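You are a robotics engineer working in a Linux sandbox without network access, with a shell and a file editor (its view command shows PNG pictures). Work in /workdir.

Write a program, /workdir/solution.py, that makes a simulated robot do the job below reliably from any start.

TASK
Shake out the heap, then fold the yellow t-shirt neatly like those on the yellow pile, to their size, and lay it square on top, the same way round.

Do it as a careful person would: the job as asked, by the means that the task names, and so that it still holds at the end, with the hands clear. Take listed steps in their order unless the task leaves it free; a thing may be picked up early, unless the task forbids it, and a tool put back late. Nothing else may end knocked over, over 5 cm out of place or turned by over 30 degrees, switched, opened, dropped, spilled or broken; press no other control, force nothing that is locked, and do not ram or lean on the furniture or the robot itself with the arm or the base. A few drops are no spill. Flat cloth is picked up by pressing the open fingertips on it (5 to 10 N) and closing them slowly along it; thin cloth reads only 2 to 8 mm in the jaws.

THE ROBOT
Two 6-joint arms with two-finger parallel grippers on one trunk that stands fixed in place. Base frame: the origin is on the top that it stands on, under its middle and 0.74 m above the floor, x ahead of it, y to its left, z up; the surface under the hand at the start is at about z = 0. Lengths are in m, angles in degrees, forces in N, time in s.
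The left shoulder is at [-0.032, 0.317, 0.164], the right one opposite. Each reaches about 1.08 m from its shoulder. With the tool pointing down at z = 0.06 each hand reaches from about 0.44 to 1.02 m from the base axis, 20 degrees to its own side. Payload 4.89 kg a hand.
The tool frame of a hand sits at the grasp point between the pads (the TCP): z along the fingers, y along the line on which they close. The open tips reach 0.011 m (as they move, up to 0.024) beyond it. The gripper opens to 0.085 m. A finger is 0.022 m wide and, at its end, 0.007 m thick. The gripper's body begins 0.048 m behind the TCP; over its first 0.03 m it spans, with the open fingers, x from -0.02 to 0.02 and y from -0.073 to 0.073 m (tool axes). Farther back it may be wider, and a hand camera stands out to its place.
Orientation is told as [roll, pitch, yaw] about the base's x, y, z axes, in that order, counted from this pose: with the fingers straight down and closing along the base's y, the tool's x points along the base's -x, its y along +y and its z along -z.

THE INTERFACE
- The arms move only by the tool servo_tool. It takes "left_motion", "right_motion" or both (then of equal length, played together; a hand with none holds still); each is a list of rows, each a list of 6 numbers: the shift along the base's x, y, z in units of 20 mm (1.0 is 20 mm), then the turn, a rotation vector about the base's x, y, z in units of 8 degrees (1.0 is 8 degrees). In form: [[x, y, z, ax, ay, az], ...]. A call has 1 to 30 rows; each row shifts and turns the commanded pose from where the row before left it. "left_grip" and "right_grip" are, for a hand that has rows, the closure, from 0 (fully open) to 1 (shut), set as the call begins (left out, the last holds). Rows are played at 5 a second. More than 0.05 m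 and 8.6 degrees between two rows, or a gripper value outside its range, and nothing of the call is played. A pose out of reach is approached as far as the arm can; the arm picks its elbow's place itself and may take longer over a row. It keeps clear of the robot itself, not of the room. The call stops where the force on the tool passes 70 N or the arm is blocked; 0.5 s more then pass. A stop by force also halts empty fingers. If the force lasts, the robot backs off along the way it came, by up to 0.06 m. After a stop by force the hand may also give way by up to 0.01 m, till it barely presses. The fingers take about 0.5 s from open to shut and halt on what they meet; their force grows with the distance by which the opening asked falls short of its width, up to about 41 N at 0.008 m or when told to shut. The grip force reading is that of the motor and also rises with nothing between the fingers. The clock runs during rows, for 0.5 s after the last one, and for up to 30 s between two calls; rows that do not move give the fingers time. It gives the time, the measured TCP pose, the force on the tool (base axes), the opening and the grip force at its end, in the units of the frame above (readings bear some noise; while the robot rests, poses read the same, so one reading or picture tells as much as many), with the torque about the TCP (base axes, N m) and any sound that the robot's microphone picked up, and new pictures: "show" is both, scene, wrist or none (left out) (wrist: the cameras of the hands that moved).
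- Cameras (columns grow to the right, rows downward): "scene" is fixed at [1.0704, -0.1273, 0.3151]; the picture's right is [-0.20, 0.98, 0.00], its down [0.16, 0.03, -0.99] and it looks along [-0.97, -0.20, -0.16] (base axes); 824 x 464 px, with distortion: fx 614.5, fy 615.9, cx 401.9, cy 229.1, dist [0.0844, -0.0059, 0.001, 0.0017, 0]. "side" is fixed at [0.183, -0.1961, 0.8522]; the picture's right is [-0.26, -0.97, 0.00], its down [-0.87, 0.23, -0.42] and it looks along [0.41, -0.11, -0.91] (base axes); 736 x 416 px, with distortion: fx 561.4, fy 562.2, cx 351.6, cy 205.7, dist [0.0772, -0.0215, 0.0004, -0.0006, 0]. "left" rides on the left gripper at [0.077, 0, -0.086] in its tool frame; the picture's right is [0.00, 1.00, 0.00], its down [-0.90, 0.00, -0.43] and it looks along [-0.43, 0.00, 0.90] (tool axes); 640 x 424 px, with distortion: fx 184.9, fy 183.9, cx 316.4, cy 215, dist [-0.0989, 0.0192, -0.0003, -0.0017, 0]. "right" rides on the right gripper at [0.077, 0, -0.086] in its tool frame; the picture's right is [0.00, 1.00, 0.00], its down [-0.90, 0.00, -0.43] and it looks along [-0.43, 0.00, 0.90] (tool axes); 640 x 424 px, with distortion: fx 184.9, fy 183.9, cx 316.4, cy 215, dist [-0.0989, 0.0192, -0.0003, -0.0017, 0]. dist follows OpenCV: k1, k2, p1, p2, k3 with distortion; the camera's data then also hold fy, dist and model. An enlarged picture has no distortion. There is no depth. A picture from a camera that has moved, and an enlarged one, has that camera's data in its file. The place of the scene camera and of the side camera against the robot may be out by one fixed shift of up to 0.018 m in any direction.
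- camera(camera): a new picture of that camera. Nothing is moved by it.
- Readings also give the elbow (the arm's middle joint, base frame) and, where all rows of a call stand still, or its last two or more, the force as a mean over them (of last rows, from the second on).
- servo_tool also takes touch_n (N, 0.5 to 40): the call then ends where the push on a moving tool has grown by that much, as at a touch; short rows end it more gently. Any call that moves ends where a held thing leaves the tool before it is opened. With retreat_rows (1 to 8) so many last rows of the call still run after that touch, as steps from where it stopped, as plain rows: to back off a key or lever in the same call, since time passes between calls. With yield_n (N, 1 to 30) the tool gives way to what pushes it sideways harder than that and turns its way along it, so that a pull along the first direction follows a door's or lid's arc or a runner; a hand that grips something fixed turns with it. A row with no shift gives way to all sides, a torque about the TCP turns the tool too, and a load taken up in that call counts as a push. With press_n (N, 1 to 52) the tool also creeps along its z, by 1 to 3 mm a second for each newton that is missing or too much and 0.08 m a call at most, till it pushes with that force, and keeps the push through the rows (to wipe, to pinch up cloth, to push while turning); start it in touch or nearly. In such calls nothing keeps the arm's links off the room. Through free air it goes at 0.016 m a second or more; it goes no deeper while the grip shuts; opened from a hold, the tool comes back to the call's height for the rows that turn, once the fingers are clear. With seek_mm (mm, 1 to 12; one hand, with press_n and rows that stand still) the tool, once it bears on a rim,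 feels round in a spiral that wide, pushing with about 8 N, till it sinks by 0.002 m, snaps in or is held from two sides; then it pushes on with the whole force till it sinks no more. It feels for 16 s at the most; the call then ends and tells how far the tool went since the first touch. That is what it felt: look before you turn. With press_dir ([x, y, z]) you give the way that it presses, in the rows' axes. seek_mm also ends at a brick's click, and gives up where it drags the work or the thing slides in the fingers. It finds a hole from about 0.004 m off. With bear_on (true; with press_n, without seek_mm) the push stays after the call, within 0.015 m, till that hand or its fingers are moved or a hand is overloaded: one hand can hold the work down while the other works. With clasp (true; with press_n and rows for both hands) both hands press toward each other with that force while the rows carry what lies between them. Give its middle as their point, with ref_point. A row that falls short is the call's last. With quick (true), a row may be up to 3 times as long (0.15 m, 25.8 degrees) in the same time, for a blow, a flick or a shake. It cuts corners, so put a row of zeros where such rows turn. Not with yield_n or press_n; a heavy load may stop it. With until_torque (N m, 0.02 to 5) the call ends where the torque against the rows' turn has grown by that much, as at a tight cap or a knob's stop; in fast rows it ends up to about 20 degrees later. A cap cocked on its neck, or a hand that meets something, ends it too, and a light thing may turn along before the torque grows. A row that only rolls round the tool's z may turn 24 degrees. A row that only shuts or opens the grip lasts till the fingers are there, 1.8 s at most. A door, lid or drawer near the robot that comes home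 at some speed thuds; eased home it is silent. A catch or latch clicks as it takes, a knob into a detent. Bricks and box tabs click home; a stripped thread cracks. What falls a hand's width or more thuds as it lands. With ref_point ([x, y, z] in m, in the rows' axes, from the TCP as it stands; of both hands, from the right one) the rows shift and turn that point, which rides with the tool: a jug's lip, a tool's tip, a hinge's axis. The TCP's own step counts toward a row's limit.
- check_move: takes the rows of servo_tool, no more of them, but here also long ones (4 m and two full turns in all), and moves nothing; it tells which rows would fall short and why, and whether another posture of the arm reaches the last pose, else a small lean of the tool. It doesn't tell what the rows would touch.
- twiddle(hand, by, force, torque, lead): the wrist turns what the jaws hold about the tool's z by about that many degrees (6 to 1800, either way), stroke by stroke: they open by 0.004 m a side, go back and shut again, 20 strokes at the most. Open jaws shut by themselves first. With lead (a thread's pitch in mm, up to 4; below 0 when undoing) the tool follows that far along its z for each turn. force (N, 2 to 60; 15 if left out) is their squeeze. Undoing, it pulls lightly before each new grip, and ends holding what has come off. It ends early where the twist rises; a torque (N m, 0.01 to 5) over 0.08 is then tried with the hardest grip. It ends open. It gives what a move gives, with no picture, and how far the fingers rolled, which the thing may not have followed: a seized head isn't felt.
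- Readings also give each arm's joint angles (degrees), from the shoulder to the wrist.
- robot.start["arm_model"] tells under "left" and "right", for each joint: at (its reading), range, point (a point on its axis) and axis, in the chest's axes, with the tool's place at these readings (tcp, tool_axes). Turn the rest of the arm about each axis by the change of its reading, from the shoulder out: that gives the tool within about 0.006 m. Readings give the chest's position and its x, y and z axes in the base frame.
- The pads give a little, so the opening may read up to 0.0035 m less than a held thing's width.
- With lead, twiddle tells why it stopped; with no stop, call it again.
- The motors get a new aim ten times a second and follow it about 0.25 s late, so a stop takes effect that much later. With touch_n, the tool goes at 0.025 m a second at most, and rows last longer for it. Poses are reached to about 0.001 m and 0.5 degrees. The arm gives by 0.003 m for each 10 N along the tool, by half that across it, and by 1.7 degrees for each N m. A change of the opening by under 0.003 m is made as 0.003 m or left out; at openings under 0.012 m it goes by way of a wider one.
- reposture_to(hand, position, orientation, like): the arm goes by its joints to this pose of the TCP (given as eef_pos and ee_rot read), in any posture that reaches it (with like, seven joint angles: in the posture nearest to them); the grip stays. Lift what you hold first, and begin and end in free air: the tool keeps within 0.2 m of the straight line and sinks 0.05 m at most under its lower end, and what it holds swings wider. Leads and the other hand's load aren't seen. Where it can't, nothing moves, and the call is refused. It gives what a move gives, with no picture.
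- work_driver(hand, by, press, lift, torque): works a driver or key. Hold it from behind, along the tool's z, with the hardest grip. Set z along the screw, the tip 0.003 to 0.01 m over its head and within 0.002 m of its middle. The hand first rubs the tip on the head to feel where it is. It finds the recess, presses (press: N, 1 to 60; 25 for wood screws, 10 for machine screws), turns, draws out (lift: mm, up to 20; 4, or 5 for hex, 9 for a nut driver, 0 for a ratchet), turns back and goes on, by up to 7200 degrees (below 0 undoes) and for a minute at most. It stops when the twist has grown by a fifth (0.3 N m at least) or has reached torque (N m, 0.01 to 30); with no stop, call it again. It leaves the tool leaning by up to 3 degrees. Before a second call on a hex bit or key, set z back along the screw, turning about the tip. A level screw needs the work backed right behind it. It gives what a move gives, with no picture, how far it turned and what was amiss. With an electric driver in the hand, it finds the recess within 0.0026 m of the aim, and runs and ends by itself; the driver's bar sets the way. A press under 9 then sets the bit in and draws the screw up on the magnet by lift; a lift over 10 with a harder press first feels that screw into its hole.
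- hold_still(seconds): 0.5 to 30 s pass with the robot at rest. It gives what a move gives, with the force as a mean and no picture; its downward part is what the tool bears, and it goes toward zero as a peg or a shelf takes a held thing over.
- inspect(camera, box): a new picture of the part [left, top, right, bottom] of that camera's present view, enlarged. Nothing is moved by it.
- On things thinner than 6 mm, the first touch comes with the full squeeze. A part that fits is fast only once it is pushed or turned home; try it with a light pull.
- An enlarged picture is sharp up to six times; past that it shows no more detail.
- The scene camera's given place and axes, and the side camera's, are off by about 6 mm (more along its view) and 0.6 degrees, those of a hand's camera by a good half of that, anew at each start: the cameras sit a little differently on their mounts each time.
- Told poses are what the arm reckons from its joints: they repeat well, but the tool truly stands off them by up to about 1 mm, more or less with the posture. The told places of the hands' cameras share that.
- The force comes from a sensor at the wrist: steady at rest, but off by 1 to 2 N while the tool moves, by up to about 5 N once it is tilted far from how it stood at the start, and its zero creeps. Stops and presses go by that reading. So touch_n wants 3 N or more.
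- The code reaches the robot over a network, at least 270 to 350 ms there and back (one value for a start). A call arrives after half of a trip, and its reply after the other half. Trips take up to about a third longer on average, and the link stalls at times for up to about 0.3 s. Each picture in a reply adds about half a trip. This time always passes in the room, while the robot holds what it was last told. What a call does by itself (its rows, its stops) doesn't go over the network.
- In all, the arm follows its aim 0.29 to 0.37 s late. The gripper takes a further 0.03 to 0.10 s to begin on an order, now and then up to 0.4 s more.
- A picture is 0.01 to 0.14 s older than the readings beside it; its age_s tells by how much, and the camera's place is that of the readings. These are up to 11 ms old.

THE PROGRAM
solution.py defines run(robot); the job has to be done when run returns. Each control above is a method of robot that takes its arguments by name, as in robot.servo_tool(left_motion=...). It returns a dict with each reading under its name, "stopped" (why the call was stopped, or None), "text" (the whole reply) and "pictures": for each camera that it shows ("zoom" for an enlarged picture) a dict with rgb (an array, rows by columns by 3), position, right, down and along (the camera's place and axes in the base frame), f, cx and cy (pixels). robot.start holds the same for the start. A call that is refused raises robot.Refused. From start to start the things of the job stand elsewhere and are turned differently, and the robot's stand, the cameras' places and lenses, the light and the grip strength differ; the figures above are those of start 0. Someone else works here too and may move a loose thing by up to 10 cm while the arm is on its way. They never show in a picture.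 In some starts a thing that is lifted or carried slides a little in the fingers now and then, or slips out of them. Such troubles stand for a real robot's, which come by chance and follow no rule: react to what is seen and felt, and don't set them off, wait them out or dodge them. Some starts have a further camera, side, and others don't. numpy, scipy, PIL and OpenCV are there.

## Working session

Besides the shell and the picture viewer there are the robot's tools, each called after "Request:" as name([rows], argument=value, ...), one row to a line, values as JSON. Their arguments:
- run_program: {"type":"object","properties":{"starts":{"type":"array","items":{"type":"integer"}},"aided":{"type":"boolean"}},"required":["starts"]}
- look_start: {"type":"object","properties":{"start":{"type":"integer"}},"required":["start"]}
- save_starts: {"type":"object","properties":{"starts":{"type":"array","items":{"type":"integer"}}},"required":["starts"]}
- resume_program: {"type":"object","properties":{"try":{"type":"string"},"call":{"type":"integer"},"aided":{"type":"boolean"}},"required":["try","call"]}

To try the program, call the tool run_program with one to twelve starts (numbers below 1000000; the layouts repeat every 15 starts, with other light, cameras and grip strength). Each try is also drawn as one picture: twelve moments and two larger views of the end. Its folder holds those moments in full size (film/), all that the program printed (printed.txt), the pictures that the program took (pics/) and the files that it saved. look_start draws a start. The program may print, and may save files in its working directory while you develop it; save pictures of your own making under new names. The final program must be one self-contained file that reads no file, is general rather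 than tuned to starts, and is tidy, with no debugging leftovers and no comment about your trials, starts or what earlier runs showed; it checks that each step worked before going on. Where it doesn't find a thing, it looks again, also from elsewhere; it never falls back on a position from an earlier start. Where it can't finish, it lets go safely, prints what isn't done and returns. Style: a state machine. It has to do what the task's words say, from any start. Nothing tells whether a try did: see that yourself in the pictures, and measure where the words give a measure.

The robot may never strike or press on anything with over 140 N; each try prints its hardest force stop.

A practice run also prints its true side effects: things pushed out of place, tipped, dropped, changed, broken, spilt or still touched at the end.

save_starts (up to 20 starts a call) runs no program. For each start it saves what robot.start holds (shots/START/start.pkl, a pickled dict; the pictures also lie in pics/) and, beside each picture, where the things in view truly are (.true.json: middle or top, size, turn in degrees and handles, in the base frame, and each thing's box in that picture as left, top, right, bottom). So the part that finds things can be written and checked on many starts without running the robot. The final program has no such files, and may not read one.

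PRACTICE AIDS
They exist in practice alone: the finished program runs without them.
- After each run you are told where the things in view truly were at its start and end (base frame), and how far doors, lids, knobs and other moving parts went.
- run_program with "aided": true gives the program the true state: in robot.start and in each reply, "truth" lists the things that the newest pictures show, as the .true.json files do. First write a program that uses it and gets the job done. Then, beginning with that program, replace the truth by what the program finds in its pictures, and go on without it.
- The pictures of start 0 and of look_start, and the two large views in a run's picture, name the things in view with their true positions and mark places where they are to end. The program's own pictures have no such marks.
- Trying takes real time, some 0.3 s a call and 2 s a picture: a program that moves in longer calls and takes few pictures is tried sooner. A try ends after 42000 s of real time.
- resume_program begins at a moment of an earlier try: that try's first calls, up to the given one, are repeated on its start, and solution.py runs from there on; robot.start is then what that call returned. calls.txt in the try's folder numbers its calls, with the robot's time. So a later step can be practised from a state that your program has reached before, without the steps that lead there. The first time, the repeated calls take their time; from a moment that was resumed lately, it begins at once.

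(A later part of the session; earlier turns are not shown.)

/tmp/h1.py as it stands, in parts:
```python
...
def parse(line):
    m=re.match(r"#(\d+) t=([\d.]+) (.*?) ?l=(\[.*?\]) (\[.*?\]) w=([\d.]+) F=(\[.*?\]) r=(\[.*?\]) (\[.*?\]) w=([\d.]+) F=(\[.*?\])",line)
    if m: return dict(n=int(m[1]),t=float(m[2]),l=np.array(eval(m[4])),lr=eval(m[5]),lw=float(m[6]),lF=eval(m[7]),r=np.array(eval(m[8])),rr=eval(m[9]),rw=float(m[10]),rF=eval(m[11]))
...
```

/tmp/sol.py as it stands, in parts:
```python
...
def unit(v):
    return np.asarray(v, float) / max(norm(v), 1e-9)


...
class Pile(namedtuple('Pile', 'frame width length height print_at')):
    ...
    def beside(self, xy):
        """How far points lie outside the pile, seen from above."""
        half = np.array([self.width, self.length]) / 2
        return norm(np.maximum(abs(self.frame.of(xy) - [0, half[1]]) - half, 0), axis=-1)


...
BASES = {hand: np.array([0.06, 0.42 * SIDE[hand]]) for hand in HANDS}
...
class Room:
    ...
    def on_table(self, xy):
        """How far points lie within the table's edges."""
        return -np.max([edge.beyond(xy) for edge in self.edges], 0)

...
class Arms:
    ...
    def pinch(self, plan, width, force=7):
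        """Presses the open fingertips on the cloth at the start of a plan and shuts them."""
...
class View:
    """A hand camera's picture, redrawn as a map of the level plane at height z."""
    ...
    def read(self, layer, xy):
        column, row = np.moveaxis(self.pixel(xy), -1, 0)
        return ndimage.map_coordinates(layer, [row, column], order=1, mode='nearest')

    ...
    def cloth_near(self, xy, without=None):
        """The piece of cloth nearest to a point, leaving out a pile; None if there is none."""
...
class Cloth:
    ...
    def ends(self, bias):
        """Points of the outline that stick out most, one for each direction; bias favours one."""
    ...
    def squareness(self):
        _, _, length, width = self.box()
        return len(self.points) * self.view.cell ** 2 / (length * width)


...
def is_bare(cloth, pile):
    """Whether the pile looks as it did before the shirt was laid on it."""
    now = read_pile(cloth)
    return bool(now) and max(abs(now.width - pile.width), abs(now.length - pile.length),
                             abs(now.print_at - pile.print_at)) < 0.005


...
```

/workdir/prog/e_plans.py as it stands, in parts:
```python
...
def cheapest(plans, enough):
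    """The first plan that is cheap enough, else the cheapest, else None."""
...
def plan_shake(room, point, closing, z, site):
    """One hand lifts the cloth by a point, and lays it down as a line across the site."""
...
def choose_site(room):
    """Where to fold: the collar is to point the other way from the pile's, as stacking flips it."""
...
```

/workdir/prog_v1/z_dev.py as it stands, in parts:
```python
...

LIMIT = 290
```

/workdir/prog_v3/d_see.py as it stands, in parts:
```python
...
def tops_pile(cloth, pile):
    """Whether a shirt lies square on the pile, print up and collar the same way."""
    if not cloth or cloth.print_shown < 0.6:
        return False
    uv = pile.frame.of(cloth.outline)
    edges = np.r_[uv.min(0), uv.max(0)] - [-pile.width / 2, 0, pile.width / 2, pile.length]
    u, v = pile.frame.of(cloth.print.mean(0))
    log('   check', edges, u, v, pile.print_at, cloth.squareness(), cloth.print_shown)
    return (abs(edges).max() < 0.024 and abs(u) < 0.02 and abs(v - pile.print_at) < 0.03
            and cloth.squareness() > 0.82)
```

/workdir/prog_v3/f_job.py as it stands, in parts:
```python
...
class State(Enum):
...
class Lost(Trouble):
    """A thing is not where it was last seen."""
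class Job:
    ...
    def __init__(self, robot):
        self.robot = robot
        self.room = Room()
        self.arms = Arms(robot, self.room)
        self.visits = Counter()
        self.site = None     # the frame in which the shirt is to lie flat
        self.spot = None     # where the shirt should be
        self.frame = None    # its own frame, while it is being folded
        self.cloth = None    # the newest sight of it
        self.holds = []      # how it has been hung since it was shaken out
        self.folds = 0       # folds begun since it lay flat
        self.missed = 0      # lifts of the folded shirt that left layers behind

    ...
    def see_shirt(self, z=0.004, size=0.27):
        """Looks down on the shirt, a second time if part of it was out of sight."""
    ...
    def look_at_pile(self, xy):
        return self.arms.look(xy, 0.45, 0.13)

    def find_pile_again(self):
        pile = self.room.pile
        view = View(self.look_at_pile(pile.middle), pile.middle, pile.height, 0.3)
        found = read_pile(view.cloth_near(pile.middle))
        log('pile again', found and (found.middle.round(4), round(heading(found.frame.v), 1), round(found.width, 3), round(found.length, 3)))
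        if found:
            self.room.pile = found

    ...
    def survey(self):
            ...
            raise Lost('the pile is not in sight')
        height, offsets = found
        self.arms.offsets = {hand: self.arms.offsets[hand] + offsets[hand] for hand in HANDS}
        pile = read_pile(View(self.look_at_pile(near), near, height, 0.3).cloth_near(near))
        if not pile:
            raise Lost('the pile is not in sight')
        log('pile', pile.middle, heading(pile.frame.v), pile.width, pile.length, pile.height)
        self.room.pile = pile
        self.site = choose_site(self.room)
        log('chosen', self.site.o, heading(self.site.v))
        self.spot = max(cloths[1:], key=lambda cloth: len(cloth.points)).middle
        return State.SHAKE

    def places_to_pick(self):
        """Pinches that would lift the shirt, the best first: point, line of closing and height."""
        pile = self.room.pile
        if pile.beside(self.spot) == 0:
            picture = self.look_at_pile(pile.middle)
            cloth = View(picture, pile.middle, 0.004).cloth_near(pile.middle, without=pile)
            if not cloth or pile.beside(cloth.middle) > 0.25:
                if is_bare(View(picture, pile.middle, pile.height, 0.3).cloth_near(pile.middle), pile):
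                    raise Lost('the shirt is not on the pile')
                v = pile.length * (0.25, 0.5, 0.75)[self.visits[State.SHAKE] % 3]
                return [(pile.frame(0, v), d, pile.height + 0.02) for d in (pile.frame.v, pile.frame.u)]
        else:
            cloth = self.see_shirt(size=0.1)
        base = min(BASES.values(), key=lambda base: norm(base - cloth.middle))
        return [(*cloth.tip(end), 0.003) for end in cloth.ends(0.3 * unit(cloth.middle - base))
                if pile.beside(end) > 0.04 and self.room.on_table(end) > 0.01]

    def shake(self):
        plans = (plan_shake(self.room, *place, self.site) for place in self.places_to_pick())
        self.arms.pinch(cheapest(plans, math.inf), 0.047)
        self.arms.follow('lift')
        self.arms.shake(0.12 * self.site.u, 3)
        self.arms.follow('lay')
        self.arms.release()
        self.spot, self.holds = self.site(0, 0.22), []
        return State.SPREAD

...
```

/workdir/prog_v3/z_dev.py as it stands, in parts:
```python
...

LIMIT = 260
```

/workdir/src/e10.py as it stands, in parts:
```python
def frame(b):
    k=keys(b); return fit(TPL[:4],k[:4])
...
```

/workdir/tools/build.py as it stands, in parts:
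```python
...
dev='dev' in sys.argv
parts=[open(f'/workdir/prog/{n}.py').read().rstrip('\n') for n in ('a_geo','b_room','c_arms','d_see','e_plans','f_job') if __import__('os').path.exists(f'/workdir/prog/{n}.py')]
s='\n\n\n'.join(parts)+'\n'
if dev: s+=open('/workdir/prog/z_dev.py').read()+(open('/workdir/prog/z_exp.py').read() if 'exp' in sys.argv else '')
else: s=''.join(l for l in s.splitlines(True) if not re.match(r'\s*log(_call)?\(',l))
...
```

```bash
cd /workdir; python - <<'EOF'
def sub(f,a,b,n=1):
    s=open(f).read(); assert s.count(a)>=1,(f,a); open(f,'w').write(s.replace(a,b,n))
A,B,C,D,E,F=(f'prog/{n}.py' for n in 'a_geo b_room c_arms d_see e_plans f_job'.split())
s=open(F).read()
a=s.index("    def places_to_pick(self):"); b=s.index("    def shake(self):")
s=s[:a]+'''    def places_to_pick(self):
        """Pinches that would lift the shirt, the best first: point, line of closing and height."""
        pile = self.room.pile
        on_pile = pile.beside(self.spot) == 0
        if on_pile:
            picture = self.look_at_pile(pile.middle)
            cloth = View(picture, pile.middle, 0.004, 0.3).cloth_near(pile.middle, without=pile)
            if is_bare(View(picture, pile.middle, pile.height, 0.3).cloth_near(pile.middle), pile):
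                raise Lost('the shirt is not on the pile')
        else:
            if self.visits[State.SHAKE] > 1:
                self.find_pile_again()
            cloth = self.see_shirt(size=0.1)
        if cloth:
            base = min(BASES.values(), key=lambda base: norm(base - cloth.middle))
            for point, closing in map(cloth.tip, cloth.ends(0.3 * unit(cloth.middle - base))):
                if self.room.pile.beside(point) > 0.05 and self.room.on_table(point) > 0.025:
                    yield point, closing, 0.003
        if on_pile:
            v = pile.length * (0.25, 0.5, 0.75)[self.visits[State.SHAKE] % 3]
            for closing in (pile.frame.v, pile.frame.u):
                yield pile.frame(0, v), closing, pile.top + 0.03

'''+s[b:]
s=s.replace('''        plans = (plan_shake(self.room, *place, self.site) for place in self.places_to_pick())
        self.arms.pinch(cheapest(plans, math.inf), 0.047)
''','''        places = list(self.places_to_pick())
        if norm(self.room.pile.middle - self.pile_at) > 0.03:
            self.site, self.pile_at = choose_site(self.room), self.room.pile.middle
        plans = (plan_shake(self.room, *place, self.site) for place in places)
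        self.arms.pinch(cheapest(plans, math.inf), 0.047)
''')
s=s.replace('''        self.site = choose_site(self.room)
''','''        self.site, self.pile_at = choose_site(self.room), pile.middle
''')
s=s.replace('''        self.spot = None     # where the shirt should be
''','''        self.pile_at = None  # where the pile was when that was chosen
        self.spot = None     # where the shirt should be
''')
open(F,'w').write(s)
sub(D,'''    return (abs(edges).max() < 0.024 and abs(u) < 0.02 and abs(v - pile.print_at) < 0.03
            and cloth.squareness() > 0.82)''','''    larger = edges[2:] - edges[:2]
    return (abs(edges).max() < 0.018 and -0.015 < larger.min() and larger.max() < 0.023
            and abs(u) < 0.018 and abs(v - pile.print_at) < 0.022 and cloth.squareness() > 0.87)''')
EOF
sed -n '/def survey/,/def places_to_pick/p' prog/f_job.py; cat /tmp/d2.py | head -80
```

```text
    def survey(self):
        pictures, apart = [], 0.26 + 0.07 * (0, 1, -1)[(self.visits[State.SURVEY] - 1) % 3]
        if not self.room.edges:  # the elbows come forwards, out of the way of walls yet unknown
            self.arms.travel({hand: (np.array([0.48, *p[1:]]), axes)
                              for hand, (p, axes) in self.arms.aim.items()})
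        for x, tilt in ((0.48, 0), (0.34, 32)):
            self.arms.travel({hand: (np.array([x, apart * SIDE[hand], 0.42]), lean(AHEAD, tilt) @ DOWN)
                              for hand in HANDS}, dict.fromkeys(HANDS, OPEN), show='wrist')
            pictures += [self.arms.last['pictures'][hand] for hand in HANDS]
        known = self.room.pile
        edges = self.room.edges if known else table_outline(pictures)
        cloths = find_cloths(pictures, edges)
        if known:
            cloths.sort(key=lambda cloth: norm(cloth.middle - known.middle))
        else:
            self.room.edges = open_edges(pictures, edges, self.arms.aim, cloths)
        log('edges', [(round(heading(e.normal)), round(float(e.distance), 3), bool(e.wall)) for e in self.room.edges])
        if len(cloths) < 2:
            if not known:
                raise Lost('the pile and the heap are not both in sight')
            self.spot = known.middle
            return State.SHAKE
        near = cloths[0].middle
        found = locate_print(self.arms.look_round(near, 0.47, 0.08), near)
        if not found:
            raise Lost('the pile is not in sight')
        height, offsets = found
        self.arms.offsets = {hand: self.arms.offsets[hand] + offsets[hand] for hand in HANDS}
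        pile = read_pile(View(self.look_at_pile(near), near, height, 0.3).cloth_near(near))
        if not pile:
            raise Lost('the pile is not in sight')
        log('pile', pile.middle, heading(pile.frame.v), pile.width, pile.length, pile.height)
        self.room.pile = pile
        self.site, self.pile_at = choose_site(self.room), pile.middle
        log('chosen', self.site.o, heading(self.site.v))
        self.spot = max(cloths[1:], key=lambda cloth: len(cloth.points)).middle
        return State.SHAKE

    def places_to_pick(self):
import sys,glob,os,time; sys.path.insert(0,'/workdir/tools'); os.chdir('/tmp')
from dry import *
from geo import loadpic
os.system('python /workdir/tools/build.py dev -o /tmp/sol.py'); sys.path.insert(0,'/tmp')
import sol as S
R='/workdir/runs/'
class D(Dry):
    class Refused(Exception): pass
    def inspect(s,**k):
        o=s.o(); o['pictures']={'zoom':loadpic(s.pics.pop(0))}; return o
    def servo_tool(s,**k):
        o=Dry.servo_tool(s,**k)
        if k.get('show'): o['pictures']={h:loadpic(s.wrist.pop(0)) for h in ('left','right')}
        return o
z=lambda r:sorted(glob.glob(R+f'{r}/pics/*_zoom.png'))
w=lambda r:[f for f in sorted(glob.glob(R+f'{r}/pics/*.png')) if f[-8:] in('left.png','ight.png') and '/000' not in f]
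a=z('015_start9'); p=z('016_start24')[0]
r=D([0.3867,0.0498,0.3216],[0.3525,-0.4365,0.3694],[[]]); r.pics=[p]+a[:-1]+[p,a[-1]]; r.wrist=w('016_start24')[:4]+w('015_start9'); r.start=r.o()
t=time.time()
try: S.run(r)
finally: print(time.time()-t,r.t)
```

```bash
cd /workdir; python - <<'EOF'
def sub(f,a,b,n=1):
    s=open(f).read(); assert s.count(a)>=1,(f,a); open(f,'w').write(s.replace(a,b,n))
sub('prog/f_job.py',"            if not known:\n                raise Lost('the pile and","            if not self.site:\n                raise Lost('the pile and")
sub('prog/z_dev.py',"LIMIT = 260","LIMIT = 290")
EOF
python tools/build.py dev; python -m pyflakes solution.py 2>/dev/null | head; python -c "import ast;ast.parse(open('solution.py').read())"
```

```text
(no output)
```

Request:
run_program(starts=[180,181,182,183,185,186,187,188,191,192,193,194], aided=true)

```text
start 180: the program ran to its end; ended at 293 s after 84 calls; force stops 0; side effects: none; picture: runs/026_start180/film.png
truly, at the start (base frame, m): yellow t-shirt middle [0.493, -0.418, 0.032], its own corners (two of the hem, then the upper outer ends) [[0.456, -0.348, 0.002], [0.493, -0.41, 0.001], [0.424, -0.504, 0.001], [0.54, -0.336, 0.001]], the middle of its top edge [0.507, -0.504, 0.005], 21% lying open; folded yellow t-shirt middle [0.188, 0.1, 0.031], turned 132.0 degrees; folded yellow t-shirt middle [0.181, 0.093, 0.01], turned 129.0 degrees
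truly, at the end (base frame, m): yellow t-shirt middle [0.493, -0.418, 0.032], its own corners (two of the hem, then the upper outer ends) [[0.456, -0.348, 0.002], [0.493, -0.41, 0.001], [0.424, -0.504, 0.001], [0.54, -0.336, 0.001]], the middle of its top edge [0.507, -0.504, 0.005], 21% lying open; folded yellow t-shirt middle [0.188, 0.1, 0.031], turned 132.0 degrees; folded yellow t-shirt middle [0.181, 0.093, 0.01], turned 129.0 degrees
SURVEY: no room to fold the shirt
SURVEY: no room to fold the shirt
SURVEY: no room to fold the shirt
SURVEY: no room to fold the shirt
SURVEY: no room to fold the shirt
Not done: the shirt is not folded neatly on the pile (stuck at SURVEY).
time cap

start 181: the program ran to its end; ended at 290 s after 104 calls; force stops 0; side effects: none; picture: runs/026_start181/film.png
truly, at the start (base frame, m): yellow t-shirt middle [0.282, 0.352, 0.032], its own corners (two of the hem, then the upper outer ends) [[0.301, 0.275, 0.001], [0.28, 0.345, 0.001], [0.37, 0.419, 0.001], [0.217, 0.284, 0.001]], the middle of its top edge [0.289, 0.439, 0.005], 21% lying open
truly, at the end (base frame, m): yellow t-shirt middle [0.491, 0.024, 0.015], its own corners (two of the hem, then the upper outer ends) [[0.422, 0.021, 0.002], [0.497, 0.125, 0.002], [0.485, 0.223, 0.001], [0.453, -0.207, 0.017]], the middle of its top edge [0.464, 0.0, 0.012], 38% lying open; folded yellow t-shirt middle [0.164, -0.223, 0.01], turned -112.0 degrees; folded yellow t-shirt middle [0.154, -0.226, 0.031], turned -109.0 degrees
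time cap

start 182: the program ran to its end; ended at 291 s after 102 calls; force stops 0; side effects: tee is still touched; picture: runs/026_start182/film.png
truly, at the start (base frame, m): yellow t-shirt middle [0.26, 0.381, 0.032], its own corners (two of the hem, then the upper outer ends) [[0.277, 0.303, 0.001], [0.258, 0.373, 0.001], [0.351, 0.444, 0.001], [0.192, 0.315, 0.001]], the middle of its top edge [0.271, 0.467, 0.005], 21% lying open; light switch rocker middle [0.736, 0.65, 0.453], turned to 7.0 degrees (shut -7.0, open 7.0)
truly, at the end (base frame, m): yellow t-shirt middle [0.458, -0.048, 0.018], its own corners (two of the hem, then the upper outer ends) [[0.489, 0.052, 0.001], [0.418, 0.035, 0.007], [0.394, -0.017, 0.025], [0.484, -0.019, 0.026]], the middle of its top edge [0.455, 0.023, 0.002], 23% lying open
truly, parts that move: light switch rocker turns from -7 (shut) to 7 (open) degrees: 7 at the start, 7 to 7 on the way, 7 at the end
time cap

start 183: the program ran to its end; ended at 292 s after 108 calls; force stops 0; side effects: tee is still touched; picture: runs/026_start183/film.png
truly, at the start (base frame, m): yellow t-shirt middle [0.276, 0.382, 0.032], its own corners (two of the hem, then the upper outer ends) [[0.272, 0.303, 0.001], [0.272, 0.376, 0.001], [0.38, 0.42, 0.001], [0.193, 0.336, 0.001]], the middle of its top edge [0.308, 0.463, 0.005], 21% lying open
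truly, at the end (base frame, m): yellow t-shirt middle [0.446, 0.401, 0.307], its own corners (two of the hem, then the upper outer ends) [[0.501, 0.435, 0.245], [0.486, 0.398, 0.098], [0.441, 0.413, 0.109], [0.428, 0.391, 0.536]], the middle of its top edge [0.402, 0.36, 0.317], 12% lying open; folded yellow t-shirt middle [0.135, -0.177, 0.031], turned -88.0 degrees; folded yellow t-shirt middle [0.145, -0.172, 0.01], turned -90.0 degrees
time cap

start 185: the program ran to its end; ended at 216 s after 81 calls; force stops 0; side effects: none; picture: runs/026_start185/film.png
truly, at the start (base frame, m): yellow t-shirt middle [0.409, 0.423, 0.032], its own corners (two of the hem, then the upper outer ends) [[0.413, 0.344, 0.001], [0.405, 0.416, 0.001], [0.507, 0.473, 0.001], [0.332, 0.368, 0.001]], the middle of its top edge [0.431, 0.507, 0.005], 21% lying open
truly, at the end (base frame, m): yellow t-shirt middle [0.12, -0.191, 0.056], its own corners (two of the hem, then the upper outer ends) [[0.212, -0.173, 0.061], [0.201, -0.236, 0.055], [0.146, -0.241, 0.051], [0.147, -0.129, 0.052]], the middle of its top edge [0.195, -0.204, 0.079], 25% lying open; folded yellow t-shirt middle [0.121, -0.191, 0.031], turned -97.0 degrees; folded yellow t-shirt middle [0.131, -0.194, 0.01], turned -100.0 degrees
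The shirt is folded and lies on the pile.

start 186: the program ran to its end; ended at 244 s after 89 calls; force stops 0; side effects: none; picture: runs/026_start186/film.png
truly, at the start (base frame, m): yellow t-shirt middle [0.268, 0.384, 0.032], its own corners (two of the hem, then the upper outer ends) [[0.246, 0.308, 0.001], [0.263, 0.379, 0.001], [0.378, 0.398, 0.001], [0.177, 0.357, 0.001]], the middle of its top edge [0.318, 0.456, 0.005], 20% lying open; light switch rocker middle [0.736, 0.7, 0.453], turned to 7.0 degrees (shut -7.0, open 7.0)
truly, at the end (base frame, m): yellow t-shirt middle [0.146, -0.192, 0.057], its own corners (two of the hem, then the upper outer ends) [[0.226, -0.136, 0.054], [0.232, -0.2, 0.05], [0.197, -0.193, 0.047], [0.172, -0.189, 0.047]], the middle of its top edge [0.244, -0.159, 0.044], 27% lying open; folded yellow t-shirt middle [0.145, -0.188, 0.031], turned -76.0 degrees; folded yellow t-shirt middle [0.155, -0.176, 0.01], turned -79.0 degrees
truly, parts that move: light switch rocker turns from -7 (shut) to 7 (open) degrees: 7 at the start, 7 to 7 on the way, 7 at the end
The shirt is folded and lies on the pile.

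start 187: the program ran to its end; ended at 247 s after 79 calls; force stops 0; side effects: none; picture: runs/026_start187/film.png
truly, at the start (base frame, m): yellow t-shirt middle [0.292, 0.421, 0.032], its own corners (two of the hem, then the upper outer ends) [[0.296, 0.342, 0.001], [0.288, 0.414, 0.001], [0.39, 0.471, 0.001], [0.215, 0.366, 0.001]], the middle of its top edge [0.314, 0.505, 0.005], 21% lying open; light switch rocker middle [0.636, 0.7, 0.453], turned to 7.0 degrees (shut -7.0, open 7.0)
truly, at the end (base frame, m): yellow t-shirt middle [0.017, -0.182, 0.056], its own corners (two of the hem, then the upper outer ends) [[0.102, -0.155, 0.054], [0.083, -0.236, 0.051], [0.033, -0.183, 0.063], [0.039, -0.129, 0.054]], the middle of its top edge [0.127, -0.189, 0.043], 28% lying open; folded yellow t-shirt middle [0.024, -0.176, 0.031], turned -103.0 degrees; folded yellow t-shirt middle [0.034, -0.177, 0.01], turned -105.0 degrees
truly, parts that move: light switch rocker turns from -7 (shut) to 7 (open) degrees: 7 at the start, 7 to 7 on the way, 7 at the end
The shirt is folded and lies on the pile.

start 188: the program ran to its end; ended at 293 s after 101 calls; force stops 0; side effects: none; picture: runs/026_start188/film.png
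truly, at the start (base frame, m): yellow t-shirt middle [0.275, 0.373, 0.032], its own corners (two of the hem, then the upper outer ends) [[0.29, 0.295, 0.001], [0.273, 0.366, 0.001], [0.367, 0.435, 0.001], [0.206, 0.308, 0.001]], the middle of its top edge [0.287, 0.459, 0.005], 21% lying open
truly, at the end (base frame, m): yellow t-shirt middle [0.435, 0.248, 0.014], its own corners (two of the hem, then the upper outer ends) [[0.436, 0.183, 0.009], [0.387, 0.121, 0.008], [0.379, 0.255, 0.008], [0.488, 0.248, 0.017]], the middle of its top edge [0.454, 0.163, 0.029], 27% lying open; folded yellow t-shirt middle [0.138, -0.187, 0.031], turned -88.0 degrees; folded yellow t-shirt middle [0.149, -0.182, 0.01], turned -90.0 degrees
time cap

start 191: the program ran to its end; ended at 250 s after 92 calls; force stops 0; side effects: none; picture: runs/026_start191/film.png
truly, at the start (base frame, m): yellow t-shirt middle [0.379, 0.36, 0.032], its own corners (two of the hem, then the upper outer ends) [[0.352, 0.286, 0.001], [0.373, 0.356, 0.001], [0.489, 0.367, 0.001], [0.286, 0.34, 0.001]], the middle of its top edge [0.433, 0.429, 0.005], 21% lying open
truly, at the end (base frame, m): yellow t-shirt middle [0.14, -0.182, 0.055], its own corners (two of the hem, then the upper outer ends) [[0.227, -0.162, 0.049], [0.23, -0.205, 0.051], [0.153, -0.155, 0.062], [0.178, -0.219, 0.05]], the middle of its top edge [0.247, -0.173, 0.043], 26% lying open; folded yellow t-shirt middle [0.143, -0.185, 0.031], turned -84.0 degrees; folded yellow t-shirt middle [0.155, -0.176, 0.01], turned -86.0 degrees
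The shirt is folded and lies on the pile.

start 192: the program ran to its end; ended at 219 s after 81 calls; force stops 0; side effects: none; picture: runs/026_start192/film.png
truly, at the start (base frame, m): yellow t-shirt middle [0.386, 0.359, 0.032], its own corners (two of the hem, then the upper outer ends) [[0.389, 0.28, 0.001], [0.382, 0.352, 0.001], [0.485, 0.407, 0.001], [0.308, 0.306, 0.001]], the middle of its top edge [0.41, 0.443, 0.005], 21% lying open
truly, at the end (base frame, m): yellow t-shirt middle [0.114, -0.189, 0.055], its own corners (two of the hem, then the upper outer ends) [[0.218, -0.157, 0.05], [0.207, -0.235, 0.052], [0.113, -0.227, 0.053], [0.123, -0.14, 0.054]], the middle of its top edge [0.224, -0.175, 0.046], 27% lying open; folded yellow t-shirt middle [0.125, -0.189, 0.031], turned -92.0 degrees; folded yellow t-shirt middle [0.135, -0.189, 0.01], turned -95.0 degrees
The shirt is folded and lies on the pile.

start 193: the program ran to its end; ended at 292 s after 109 calls; force stops 0; side effects: none; picture: runs/026_start193/film.png
truly, at the start (base frame, m): yellow t-shirt middle [0.39, 0.416, 0.032], its own corners (two of the hem, then the upper outer ends) [[0.405, 0.338, 0.001], [0.388, 0.409, 0.001], [0.482, 0.477, 0.001], [0.321, 0.351, 0.001]], the middle of its top edge [0.402, 0.502, 0.005], 20% lying open
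truly, at the end (base frame, m): yellow t-shirt middle [0.464, 0.042, 0.015], its own corners (two of the hem, then the upper outer ends) [[0.405, -0.135, 0.027], [0.31, -0.027, 0.002], [0.435, 0.191, 0.016], [0.555, 0.112, 0.001]], the middle of its top edge [0.526, 0.186, 0.002], 46% lying open
time cap

start 194: the program ran to its end; ended at 245 s after 88 calls; force stops 0; side effects: none; picture: runs/026_start194/film.png
truly, at the start (base frame, m): yellow t-shirt middle [0.323, 0.371, 0.032], its own corners (two of the hem, then the upper outer ends) [[0.317, 0.292, 0.001], [0.319, 0.365, 0.001], [0.428, 0.407, 0.001], [0.239, 0.327, 0.001]], the middle of its top edge [0.357, 0.451, 0.005], 21% lying open; folded yellow t-shirt middle [0.137, -0.176, 0.031], turned -91.0 degrees; folded yellow t-shirt middle [0.147, -0.173, 0.01], turned -93.0 degrees
truly, at the end (base frame, m): yellow t-shirt middle [0.135, -0.18, 0.057], its own corners (two of the hem, then the upper outer ends) [[0.224, -0.157, 0.051], [0.226, -0.204, 0.056], [0.129, -0.195, 0.061], [0.157, -0.195, 0.047]], the middle of its top edge [0.236, -0.173, 0.043], 25% lying open; folded yellow t-shirt middle [0.137, -0.176, 0.031], turned -91.0 degrees; folded yellow t-shirt middle [0.147, -0.173, 0.01], turned -93.0 degrees
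The shirt is folded and lies on the pile.
```

```bash
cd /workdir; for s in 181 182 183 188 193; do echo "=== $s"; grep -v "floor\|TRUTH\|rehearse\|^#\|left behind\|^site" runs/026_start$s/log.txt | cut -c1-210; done
```

```text
=== 181
== SURVEY 0.0
edges [(0, 0.752, True), (90, 0.496, False), (180, 0.044, False), (-90, 1.028, True)]
print [0.1179, -0.2117, 0.0338, -0.0052, -0.0049, 0.0082, 0.0019] 28 0.0007
pile [0.1526, -0.2244] 160.9744 0.1833 0.2214 0.0338
chosen [0.245, 0.0063] 0.9744
== SHAKE 43.4
== SPREAD 72.3
line [0.479, -0.2079] [0.469, 0.2581] 0.4661
== FLATTEN 96.4
see 0.0025 0.0092 -0.0858 0.2961 0.0 0.2117 1.2291 -9.0955
hold hem False [0.245, 0.0063] 0.9744 0.0001
== FLATTEN 125.2
see 0.0018 0.0019 -0.0014 0.4451 0.321 0.0 0.8394 0.5762
== FOLD_SIDES 128.4
   collar 0.0023 [-0.0004, 0.0009] 0.2093
   sides 0.4427 [(0.143, 0.153), (0.201, 0.198), (0.199, 0.192), (0.16, 0.167), (0.159, 0.166), (0.158, 0.162)]
   marks 1 [[0.1096, 0.187, 0.1027], [0.4227, 0.141, 0.1097]]
== FOLD_SIDES 142.3
   collar 0.0023 [-0.0064, 0.0067] -1.7729
   sides 0.4367 [(0.071, 0.134), (0.075, 0.192), (0.078, 0.181), (0.081, 0.154), (0.1, 0.149), (0.121, 0.144)]
   marks -1 [[0.1091, 0.177, 0.1087], [0.4167, 0.128, 0.0877]]
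== FOLD_SIDES 156.6
   collar 0.0025 [0.0033, 0.0033] -0.7443
   sides 0.4353 [(0.073, 0.102), (0.073, 0.102), (0.074, 0.101), (0.075, 0.102), (0.092, 0.099), (0.112, 0.092)]
== FOLD_HALF 159.7
== STACK 172.3
   collar 0.0023 [0.0183, 0.0151] 4.1201
   packet 0.2477 [0.173, 0.199, 0.199, 0.199, 0.194] 0.8841
pile again (array([ 0.1538, -0.2234]), 161.0, 0.187, 0.222)
== CHECK 215.9
   check [-0.0139, -0.0144, 0.0135, -0.0033] -0.0288 0.1306 0.1483 0.8741 0.975
== SHAKE 219.8
== SPREAD 259.8
line [0.429, -0.2139] [0.493, 0.0501] 0.2716
== SHAKE 265.4
pile again (array([ 0.1526, -0.2231]), 160.8, 0.184, 0.219)
=== 182
== SURVEY 0.0
edges [(0, 0.74, True), (90, 0.488, False), (-180, 0.052, False), (-89, 1.016, True)]
print [0.0805, -0.2301, 0.0331, 0.0027, 0.0012, 0.0005, 0.0087] 28 0.0005
pile [0.1181, -0.2338] 173.7966 0.1871 0.2212 0.0331
chosen [0.2255, 0.0558] 3.7966
== SHAKE 46.0
== SPREAD 78.8
line [0.459, -0.1477] [0.407, 0.3123] 0.4629
== FLATTEN 103.8
see 0.0022 0.0119 -0.0996 0.3191 0.152 0.3417 1.8928 13.5973
hold hem False [0.2255, 0.0558] 3.7966 0.0001
== FLATTEN 128.6
see 0.0017 0.0017 -0.0056 0.4437 0.321 0.0 3.3371 2.8961
== FOLD_SIDES 132.0
   collar 0.0021 [0.0001, 0.0] -0.7395
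   sides 0.442 [(0.149, 0.144), (0.198, 0.193), (0.206, 0.194), (0.164, 0.163), (0.163, 0.162), (0.161, 0.161)]
   marks 1 [[0.1111, 0.188, 0.1045], [0.422, 0.141, 0.1115]]
== FOLD_SIDES 145.2
   collar 0.0017 [0.0039, 0.0041] -1.5658
   sides 0.443 [(0.096, 0.133), (0.099, 0.189), (0.1, 0.189), (0.103, 0.156), (0.105, 0.152), (0.107, 0.147)]
   marks -1 [[0.1101, 0.176, 0.0921], [0.423, 0.129, 0.0901]]
== FOLD_SIDES 159.1
   collar 0.0022 [-0.0012, 0.0048] -1.2255
   sides 0.441 [(0.098, 0.079), (0.1, 0.08), (0.098, 0.081), (0.097, 0.082), (0.096, 0.083), (0.096, 0.082)]
== FOLD_HALF 163.4
== STACK 178.0
   collar 0.0017 [-0.0167, 0.0122] -1.9728
   packet 0.2443 [0.176, 0.184, 0.19, 0.187, 0.183] 0.9162
pile again (array([ 0.1182, -0.2335]), 173.5, 0.187, 0.221)
== CHECK 225.8
   check [-0.0124, -0.0217, 0.0017, -0.0051] 0.0051 0.1084 0.1485 0.9122 1.2983
== SHAKE 231.7
== SPREAD 272.4
line [0.489, -0.1497] [0.367, 0.0423] 0.2275
== SHAKE 277.9
pile again (array([ 0.1177, -0.2332]), 173.4, 0.186, 0.219)
=== 183
== SURVEY 0.0
edges [(0, 0.744, True), (90, 0.536, False), (-180, 0.048, False), (-89, 0.96, True)]
print [0.0953, -0.1768, 0.0327, -0.0019, 0.0003, 0.0028, 0.0044] 28 0.0007
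pile [0.1319, -0.1758] -177.6141 0.1827 0.2184 0.0327
chosen [0.2252, 0.121] 2.3859
== SHAKE 41.3
== SPREAD 69.4
line [0.461, -0.0918] [0.417, 0.3882] 0.482
== FLATTEN 94.3
see 0.0107 0.0023 -0.0781 0.2038 0.0 0.955 -174.3421 140.053
hold shoulders True [0.2252, 0.121] 2.3859 0.0038
== FLATTEN 125.1
see 0.0026 0.0095 -0.0608 0.3759 0.158 0.0 2.6974 10.7481
hold hem False [0.2252, 0.121] 2.3859 0.0001
== FLATTEN 148.3
see 0.0015 0.0022 -0.0054 0.4308 0.311 0.0 4.3054 3.1379
== FOLD_SIDES 151.4
   collar 0.0022 [0.0008, 0.0015] 0.0143
   sides 0.4277 [(0.161, 0.145), (0.194, 0.201), (0.191, 0.19), (0.159, 0.153), (0.158, 0.154), (0.156, 0.156)]
   marks 1 [[0.1104, 0.183, 0.0963], [0.4077, 0.141, 0.1093]]
== FOLD_SIDES 163.6
   collar 0.0018 [-0.0012, 0.0014] -1.0924
   sides 0.4303 [(0.088, 0.136), (0.093, 0.196), (0.095, 0.185), (0.096, 0.144), (0.103, 0.143), (0.101, 0.141)]
   marks -1 [[0.1098, 0.182, 0.0937], [0.4103, 0.127, 0.0887]]
== FOLD_SIDES 177.0
   collar 0.0023 [0.0105, 0.0062] -0.4843
   sides 0.4323 [(0.089, 0.089), (0.09, 0.09), (0.089, 0.09), (0.086, 0.093), (0.087, 0.096), (0.081, 0.096)]
== FOLD_HALF 181.4
== STACK 193.8
   collar 0.0022 [-0.0011, 0.0113] -2.285
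   packet 0.247 [0.178, 0.184, 0.182, 0.181, 0.178] 0.9329
pile again (array([ 0.1316, -0.176 ]), -177.6, 0.183, 0.217)
== CHECK 236.9
   check [-0.0034, -0.019, 0.0031, 0.0005] 0.0005 0.1198 0.1445 0.9087 1.135
== SHAKE 240.3
== SPREAD 271.5
line [0.499, 0.1122] [0.409, 0.3402] 0.2451
== SHAKE 274.3
pile again (array([ 0.1321, -0.1763]), -177.2, 0.182, 0.219)
=== 188
== SURVEY 0.0
edges [(0, 0.744, True), (90, 0.536, False), (180, 0.04, False), (-90, 0.944, True)]
print [0.0992, -0.1875, 0.0335, 0.004, -0.0024, -0.0028, -0.0027] 28 0.0008
pile [0.1345, -0.1867] -177.6141 0.1804 0.2152 0.0335
chosen [0.2252, 0.111] 2.3859
== SHAKE 36.5
== SPREAD 65.2
line [0.459, -0.0998] [0.411, 0.3702] 0.4724
== FLATTEN 95.8
see 0.0016 0.0087 -0.0774 0.2905 0.0 0.1567 1.9135 -6.861
hold hem False [0.2252, 0.111] 2.3859 0.0001
== FLATTEN 125.6
see 0.0024 0.0015 -0.0036 0.4354 0.306 0.0 3.4875 2.0103
== FOLD_SIDES 128.8
   collar 0.0016 [-0.0001, -0.0005] -0.4639
   sides 0.4357 [(0.143, 0.138), (0.187, 0.187), (0.196, 0.191), (0.161, 0.16), (0.157, 0.158), (0.155, 0.151)]
   marks 1 [[0.1107, 0.177, 0.0952], [0.4157, 0.138, 0.1082]]
== FOLD_SIDES 141.8
   collar 0.0015 [0.0069, -0.0006] -0.2239
   sides 0.439 [(0.078, 0.137), (0.082, 0.189), (0.082, 0.196), (0.087, 0.156), (0.09, 0.155), (0.1, 0.15)]
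   marks -1 [[0.1119, 0.179, 0.1044], [0.419, 0.136, 0.0874]]
== FOLD_SIDES 161.9
   collar 0.0021 [-0.0108, 0.0024] -1.8692
   sides 0.4373 [(0.081, 0.084), (0.084, 0.081), (0.084, 0.079), (0.089, 0.078), (0.092, 0.075), (0.102, 0.067)]
== FOLD_HALF 164.8
== STACK 180.1
   collar 0.0017 [0.0119, 0.0093] 2.6202
   packet 0.2423 [0.165, 0.177, 0.175, 0.172, 0.171] 0.9385
pile again (array([ 0.1345, -0.1867]), -177.7, 0.18, 0.217)
== CHECK 222.4
   check [-0.0058, -0.0156, 0.0033, -0.0019] -0.0068 0.1191 0.1438 0.9017 1.185
== SHAKE 225.9
== SPREAD 276.6
line [0.391, 0.1102] [0.515, 0.3502] 0.2701
== SHAKE 282.3
pile again (array([ 0.1346, -0.1864]), -178.0, 0.18, 0.217)
=== 193
== SURVEY 0.0
edges [(1, 0.748, True), (91, 0.54, False), (-179, 0.008, False), (-89, 0.968, True)]
print [0.1091, -0.1761, 0.0331, 0.002, 0.0027, 0.0044, 0.0001] 28 0.0008
pile [0.1442, -0.1872] 165.4656 0.1818 0.2193 0.0331
chosen [0.2357, 0.047] -4.5344
== SHAKE 34.5
== SPREAD 60.0
line [0.441, -0.1904] [0.473, 0.2836] 0.4751
== FLATTEN 84.9
see 0.003 0.0092 0.0787 0.0247 0.0 0.0 -7.3238 162.2677
hold hem False [0.2357, 0.047] -4.5344 0.0004
== FLATTEN 114.9
see 0.0019 0.0013 -0.0058 0.4405 0.315 0.0 -4.2311 -5.2026
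== FOLD_SIDES 118.3
   collar 0.0015 [0.0001, 0.0004] -0.2622
   sides 0.4397 [(0.153, 0.148), (0.211, 0.197), (0.197, 0.206), (0.158, 0.162), (0.157, 0.161), (0.156, 0.158)]
   marks 1 [[0.1188, 0.188, 0.1019], [0.4197, 0.138, 0.1089]]
== FOLD_SIDES 132.2
   collar 0.0011 [-0.0046, 0.002] -1.361
   sides 0.4427 [(0.101, 0.138), (0.103, 0.192), (0.103, 0.201), (0.106, 0.156), (0.106, 0.152), (0.105, 0.15)]
   marks -1 [[0.1179, 0.181, 0.0839], [0.4227, 0.132, 0.0869]]
== FOLD_SIDES 146.5
   collar 0.0018 [0.0091, 0.0031] 0.1265
   sides 0.443 [(0.102, 0.077), (0.103, 0.081), (0.099, 0.081), (0.095, 0.086), (0.093, 0.091), (0.086, 0.094)]
== FOLD_HALF 151.0
== STACK 165.3
   collar 0.0016 [-0.0159, 0.0085] -1.7734
   packet 0.2443 [0.177, 0.181, 0.186, 0.183, 0.181] 0.9296
pile again (array([ 0.1443, -0.1869]), 165.4, 0.182, 0.219)
== CHECK 207.1
   check [-0.0043, -0.0132, 0.0062, -0.0024] 0.0077 0.1146 0.1464 0.9261 1.1533
== SHAKE 210.7
== SPREAD 258.8
line [0.463, -0.1924] [0.379, 0.0176] 0.2262
== SHAKE 261.7
pile again (array([ 0.1443, -0.187 ]), 165.5, 0.182, 0.219)
== SPREAD 288.6
```

```bash
cd /workdir; for s in 180 185 186 187 191 192 194; do echo "=== $s"; grep  "^==\|^!!\|check\|packet\|^chosen\|^pile \[\|^edges\|TEXT" runs/026_start$s/log.txt | cut -c1-170 | tr '\n' ' ' | sed 's/== //g'; echo; done; python /tmp/h2.py 026_start{181,182,183,185,186,187,188,191,192,193,194}; cat tools/m10.py
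```

```text
=== 180
SURVEY 0.0 edges [(45, 0.392, False), (135, 0.704, True), (-135, 0.408, True), (-45, 0.788, False)] pile [0.1882, 0.0985] 40.6013 0.1822 0.2219 0.0354 !! TROUBLE Trouble('no room to fold the shirt') SURVEY 33.9 edges [(45, 0.392, False), (135, 0.704, True), (-135, 0.408, True), (-45, 0.788, False)] pile [0.1878, 0.0987] 41.8202 0.1825 0.2239 0.0343 !! TROUBLE Trouble('no room to fold the shirt') SURVEY 85.3 edges [(45, 0.392, False), (135, 0.704, True), (-135, 0.408, True), (-45, 0.788, False)] pile [0.1884, 0.0989] 41.0091 0.1823 0.2224 0.0352 !! TROUBLE Trouble('no room to fold the shirt') SURVEY 148.2 edges [(45, 0.392, False), (135, 0.704, True), (-135, 0.408, True), (-45, 0.788, False)] pile [0.1886, 0.0984] 40.6013 0.1831 0.2228 0.0355 !! TROUBLE Trouble('no room to fold the shirt') SURVEY 210.3 edges [(45, 0.392, False), (135, 0.704, True), (-135, 0.408, True), (-45, 0.788, False)] pile [0.1888, 0.0986] 41.1859 0.1833 0.2235 0.0336 !! TROUBLE Trouble('no room to fold the shirt') 
=== 185
SURVEY 0.0 edges [(0, 0.748, True), (90, 0.548, False), (-180, 0.048, False), (-89, 0.96, True)] pile [0.1195, -0.1899] 172.875 0.1833 0.2205 0.035 chosen [0.2353, 0.0892] 2.875 SHAKE 35.0 SPREAD 62.5 FLATTEN 91.5 FLATTEN 117.4 FOLD_SIDES 120.7 FOLD_SIDES 134.7 FOLD_SIDES 150.0 FOLD_HALF 152.9 STACK 167.7    packet 0.2447 [0.171, 0.183, 0.186, 0.186, 0.186] 0.9234 CHECK 211.3    check [-0.0053, -0.0177, -0.0009, -0.0029] -0.0025 0.1325 0.1468 0.8739 1.19 
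=== 186
SURVEY 0.0 edges [(0, 0.744, True), (90, 0.544, False), (-180, 0.052, False), (-89, 0.944, True)] pile [0.141, -0.1892] -165.9638 0.179 0.2149 0.0349 chosen [0.2214, 0.0079] 14.0362 SHAKE 34.0 SPREAD 63.4 FLATTEN 90.8 FLATTEN 120.6 FLATTEN 144.8 FOLD_SIDES 148.2 FOLD_SIDES 162.5 FOLD_SIDES 179.0 FOLD_HALF 183.2 STACK 199.2    packet 0.237 [0.179, 0.182, 0.181, 0.181, 0.183] 0.9255 CHECK 239.0    check [-0.0146, -0.0133, 0.0073, -0.0022] -0.0082 0.1267 0.1433 0.9163 1.1233 
=== 187
SURVEY 0.0 edges [(0, 0.648, True), (90, 0.552, False), (180, 0.14, False), (-90, 0.948, True)] pile [0.0223, -0.1754] 167.3196 0.1815 0.2183 0.0353 chosen [0.1352, 0.0801] -2.6804 SHAKE 50.1 SPREAD 104.0 FLATTEN 128.0 FLATTEN 151.1 FOLD_SIDES 154.1 FOLD_SIDES 166.4 FOLD_SIDES 180.3 FOLD_HALF 183.3 STACK 196.7    packet 0.2477 [0.171, 0.188, 0.185, 0.183, 0.181] 0.9136 CHECK 242.9    check [-0.0149, -0.0094, 0.0013, -0.003] -0.002 0.126 0.1448 0.9126 1.1383 
=== 191
SURVEY 0.0 edges [(0, 0.748, True), (90, 0.544, False), (-180, 0.044, False), (-89, 0.952, True)] pile [0.1399, -0.1846] -173.8298 0.1799 0.2165 0.0343 chosen [0.2262, 0.1169] 6.1702 SHAKE 37.0 SPREAD 64.9 FLATTEN 91.7 FLATTEN 122.9 FLATTEN 147.5 FOLD_SIDES 150.6 FOLD_SIDES 165.4 FOLD_SIDES 181.7 FOLD_HALF 186.3 STACK 200.9    packet 0.2423 [0.184, 0.187, 0.184, 0.181, 0.182] 0.9386 CHECK 245.3    check [-0.0017, -0.0113, 0.0074, -0.0021] 0.0071 0.1329 0.1436 0.9251 1.075 
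=== 192
SURVEY 0.0 edges [(0, 0.748, True), (90, 0.544, False), (-180, 0.048, False), (-89, 0.944, True)] pile [0.1225, -0.1892] 178.6981 0.1783 0.2137 0.0331 chosen [0.2351, 0.0949] -1.3019 SHAKE 33.6 SPREAD 62.6 FLATTEN 90.7 FLATTEN 120.2 FOLD_SIDES 123.6 FOLD_SIDES 138.1 FOLD_SIDES 154.1 FOLD_HALF 158.6 STACK 173.3    packet 0.2367 [0.173, 0.185, 0.183, 0.182, 0.18] 0.9222 CHECK 214.7    check [-0.0093, -0.0064, 0.005, -0.0006] 0.008 0.1377 0.1432 0.9155 1.16 
=== 194
SURVEY 0.0 edges [(0, 0.744, True), (90, 0.544, False), (-180, 0.036, False), (-89, 0.944, True)] pile [0.1336, -0.1754] 180.0 0.176 0.212 0.0337 chosen [0.235, 0.11] -0.0 SHAKE 44.6 SPREAD 69.6 FLATTEN 94.1 FLATTEN 123.1 FLATTEN 146.4 FOLD_SIDES 149.6 FOLD_SIDES 164.0 FOLD_SIDES 183.0 FOLD_HALF 187.4 STACK 201.1    packet 0.234 [0.172, 0.171, 0.173, 0.171, 0.175] 0.9329 CHECK 240.4    check [-0.004, -0.014, 0.002, -0.002] -0.009 0.1254 0.141 0.9132 1.1533 
181 u -0.085 0.11 v -0.117 0.088 size [0.195 0.205] neck [-0.026 -0.113] top 0.09 pile moved [0. 0.] 0.0
     corners [[-0.083, 0.088], [-0.085, -0.117], [0.11, -0.086], [0.082, 0.077]] own [[0.059, -0.094], [-0.058, -0.072], [0.061, -0.014], [0.053, -0.056]]
     widths [(0.0093, 0.0096), (0.0083, 0.009), (0.008, 0.009), (0.008, 0.009), (0.0, 0.0)]
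182 u -0.086 0.092 v -0.124 0.089 size [0.178 0.213] neck [ 0.008 -0.1  ] top 0.076 pile moved [0. 0.] 0.0
     corners [[-0.086, 0.089], [-0.068, -0.124], [0.078, -0.124], [0.092, 0.08]] own [[0.042, -0.09], [-0.041, -0.086], [-0.055, -0.032], [0.042, -0.024]]
     widths [(0.0072, 0.0081), (0.0069, 0.0075), (0.0063, 0.0075), (0.0063, 0.0075), (0.0, 0.0)]
183 u -0.091 0.094 v -0.12 0.107 size [0.185 0.227] neck [-0.004 -0.107] top 0.076 pile moved [0. 0.] 0.0
     corners [[0.094, 0.107], [-0.091, 0.106], [-0.066, -0.12], [0.093, -0.103]] own [[0.049, -0.079], [-0.042, -0.069], [-0.051, -0.02], [0.028, -0.041]]
     widths [(0.0085, 0.0107), (0.0073, 0.0095), (0.0073, 0.0095), (0.0067, 0.0092), (0.0, 0.0)]
185 u -0.087 0.089 v -0.111 0.1 size [0.176 0.211] neck [-0.004 -0.075] top 0.093 pile moved [0. 0.] 0.0
     corners [[-0.087, 0.1], [-0.069, -0.111], [0.083, -0.093], [0.089, 0.096]] own [[0.029, -0.088], [-0.035, -0.085], [-0.047, -0.031], [0.065, -0.018]]
     widths [(0.0092, 0.0088), (0.0092, 0.0084), (0.0088, 0.0084), (0.0088, 0.008), (0.0, 0.0)]
186 u -0.101 0.095 v -0.11 0.099 size [0.196 0.209] neck [ 0.004 -0.103] top 0.082 pile moved [0. 0.] 0.0
     corners [[0.081, 0.099], [-0.101, 0.087], [-0.076, -0.11], [0.095, -0.093]] own [[0.031, -0.091], [-0.033, -0.082], [-0.017, -0.049], [-0.008, -0.026]]
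     widths [(0.0072, 0.0077), (0.0064, 0.0072), (0.0064, 0.0072), (0.0051, 0.0072), (0.0, 0.0)]
187 u -0.102 0.083 v -0.112 0.11 size [0.186 0.223] neck [ 0.011 -0.103] top 0.079 pile moved [0. 0.] 0.0
     corners [[-0.102, 0.096], [-0.082, -0.112], [0.083, -0.099], [0.073, 0.11]] own [[0.038, -0.071], [-0.045, -0.071], [-0.005, -0.01], [0.049, -0.004]]
     widths [(0.0104, 0.0088), (0.0091, 0.0077), (0.0083, 0.0072), (0.008, 0.0067), (0.0, 0.0)]
188 u -0.091 0.098 v -0.114 0.097 size [0.189 0.211] neck [-0.005 -0.114] top 0.083 pile moved [0. 0.] -1.0
     corners [[0.08, 0.097], [-0.091, 0.083], [-0.077, -0.111], [0.098, -0.082]] own [[0.032, -0.085], [-0.007, -0.09], [-0.056, -0.004], [0.042, -0.001]]
     widths [(0.0085, 0.0076), (0.0085, 0.0076), (0.008, 0.0071), (0.008, 0.0071), (0.0, 0.0)]
191 u -0.088 0.097 v -0.105 0.095 size [0.185 0.2  ] neck [ 0.001 -0.105] top 0.079 pile moved [0. 0.] 0.0
     corners [[0.097, 0.095], [-0.088, 0.088], [-0.083, -0.1], [0.088, -0.097]] own [[0.014, -0.086], [-0.029, -0.084], [0.029, -0.013], [-0.037, -0.031]]
     widths [(0.01, 0.0092), (0.0088, 0.008), (0.0088, 0.008), (0.0083, 0.0077), (0.0, 0.0)]
192 u -0.096 0.092 v -0.098 0.111 size [0.188 0.209] neck [ 0.017 -0.098] top 0.075 pile moved [0. 0.] 0.0
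     corners [[0.084, 0.111], [-0.096, 0.101], [-0.091, -0.086], [0.092, -0.096]] own [[0.035, -0.092], [-0.043, -0.084], [-0.038, 0.011], [0.049, 0.004]]
     widths [(0.0084, 0.0087), (0.0076, 0.0084), (0.0072, 0.008), (0.0068, 0.008), (0.0, 0.0)]
193 u -0.092 0.096 v -0.122 0.101 size [0.188 0.223] neck [ 0.021 -0.105] top 0.08 pile moved [0. 0.] 0.0
     corners [[-0.092, 0.081], [-0.073, -0.122], [0.096, -0.107], [0.083, 0.101]] own [[0.037, -0.084], [-0.038, -0.078], [0.001, -0.018], [0.027, -0.014]]
     widths [(0.0115, 0.0095), (0.0105, 0.0092), (0.01, 0.0092), (0.0095, 0.0092), (0.0, 0.0)]
194 u -0.093 0.094 v -0.11 0.095 size [0.186 0.206] neck [ 0.005 -0.099] top 0.082 pile moved [0. 0.] 0.0
     corners [[0.078, 0.095], [-0.093, 0.085], [-0.075, -0.11], [0.094, -0.087]] own [[0.021, -0.087], [-0.026, -0.089], [-0.019, 0.008], [-0.019, -0.02]]
     widths [(0.0083, 0.0083), (0.0071, 0.008), (0.0071, 0.008), (0.0071, 0.0077), (0.0, 0.0)]
import sys,glob,re;sys.path.insert(0,'tools')
from geo import *
# usage: m10.py out run... : packet on table, pile before, pile after (by call numbers in the log)
out=sys.argv[1]; rows=[]; res=0.0012
for d in sys.argv[2:]:
    L=open(f'runs/{d}/log.txt').read()
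    m=re.search(r'^pile \[([-\d.]+), ([-\d.]+)\]',L,re.M); c=np.array([float(m[1]),float(m[2])])
    ins=[(mm.start()) for mm in re.finditer(r'^#\d+ inspect',L,re.M)]
    fs=sorted(glob.glob(f'runs/{d}/pics/*_zoom.png'))
    ims=[]
    for key,z in (('   packet',0.012),('   check',0.06)):
        k=L.find(key)
        if k<0: ims.append(np.zeros((266,250,3),np.uint8)); continue
        p=loadpic(fs[sum(i<k for i in ins)-1]); cc=c
        if z<0.05:
            t=re.findall(r"'yellow t-shirt','centre': \[([-\d.]+),([-\d.]+)",L[:k]); cc=np.array(t[-1],float) if t else np.array(p['position'][:2])+(0.08,0)
        im=ortho(p,cc[0]-0.16,cc[0]+0.17,cc[1]-0.15,cc[1]+0.16,res,z)[:266,:250].copy()
        cv2.putText(im,d[4:].replace('start',''),(2,12),0,.45,(255,0,0)); ims.append(im)
    rows.append(np.hstack(ims))
while len(rows)%3: rows.append(0*rows[0])
Image.fromarray(np.vstack([np.hstack(rows[i:i+3]) for i in range(0,len(rows),3)])).save(out)
```

```bash
cd /workdir; python tools/m10.py view/a26.png 026_start{181,182,183,185,186,187,188,191,192,193,194}; python -c "
from PIL import Image; im=Image.open('view/a26.png'); print(im.size)"
```

```text
(1500, 1064)
```

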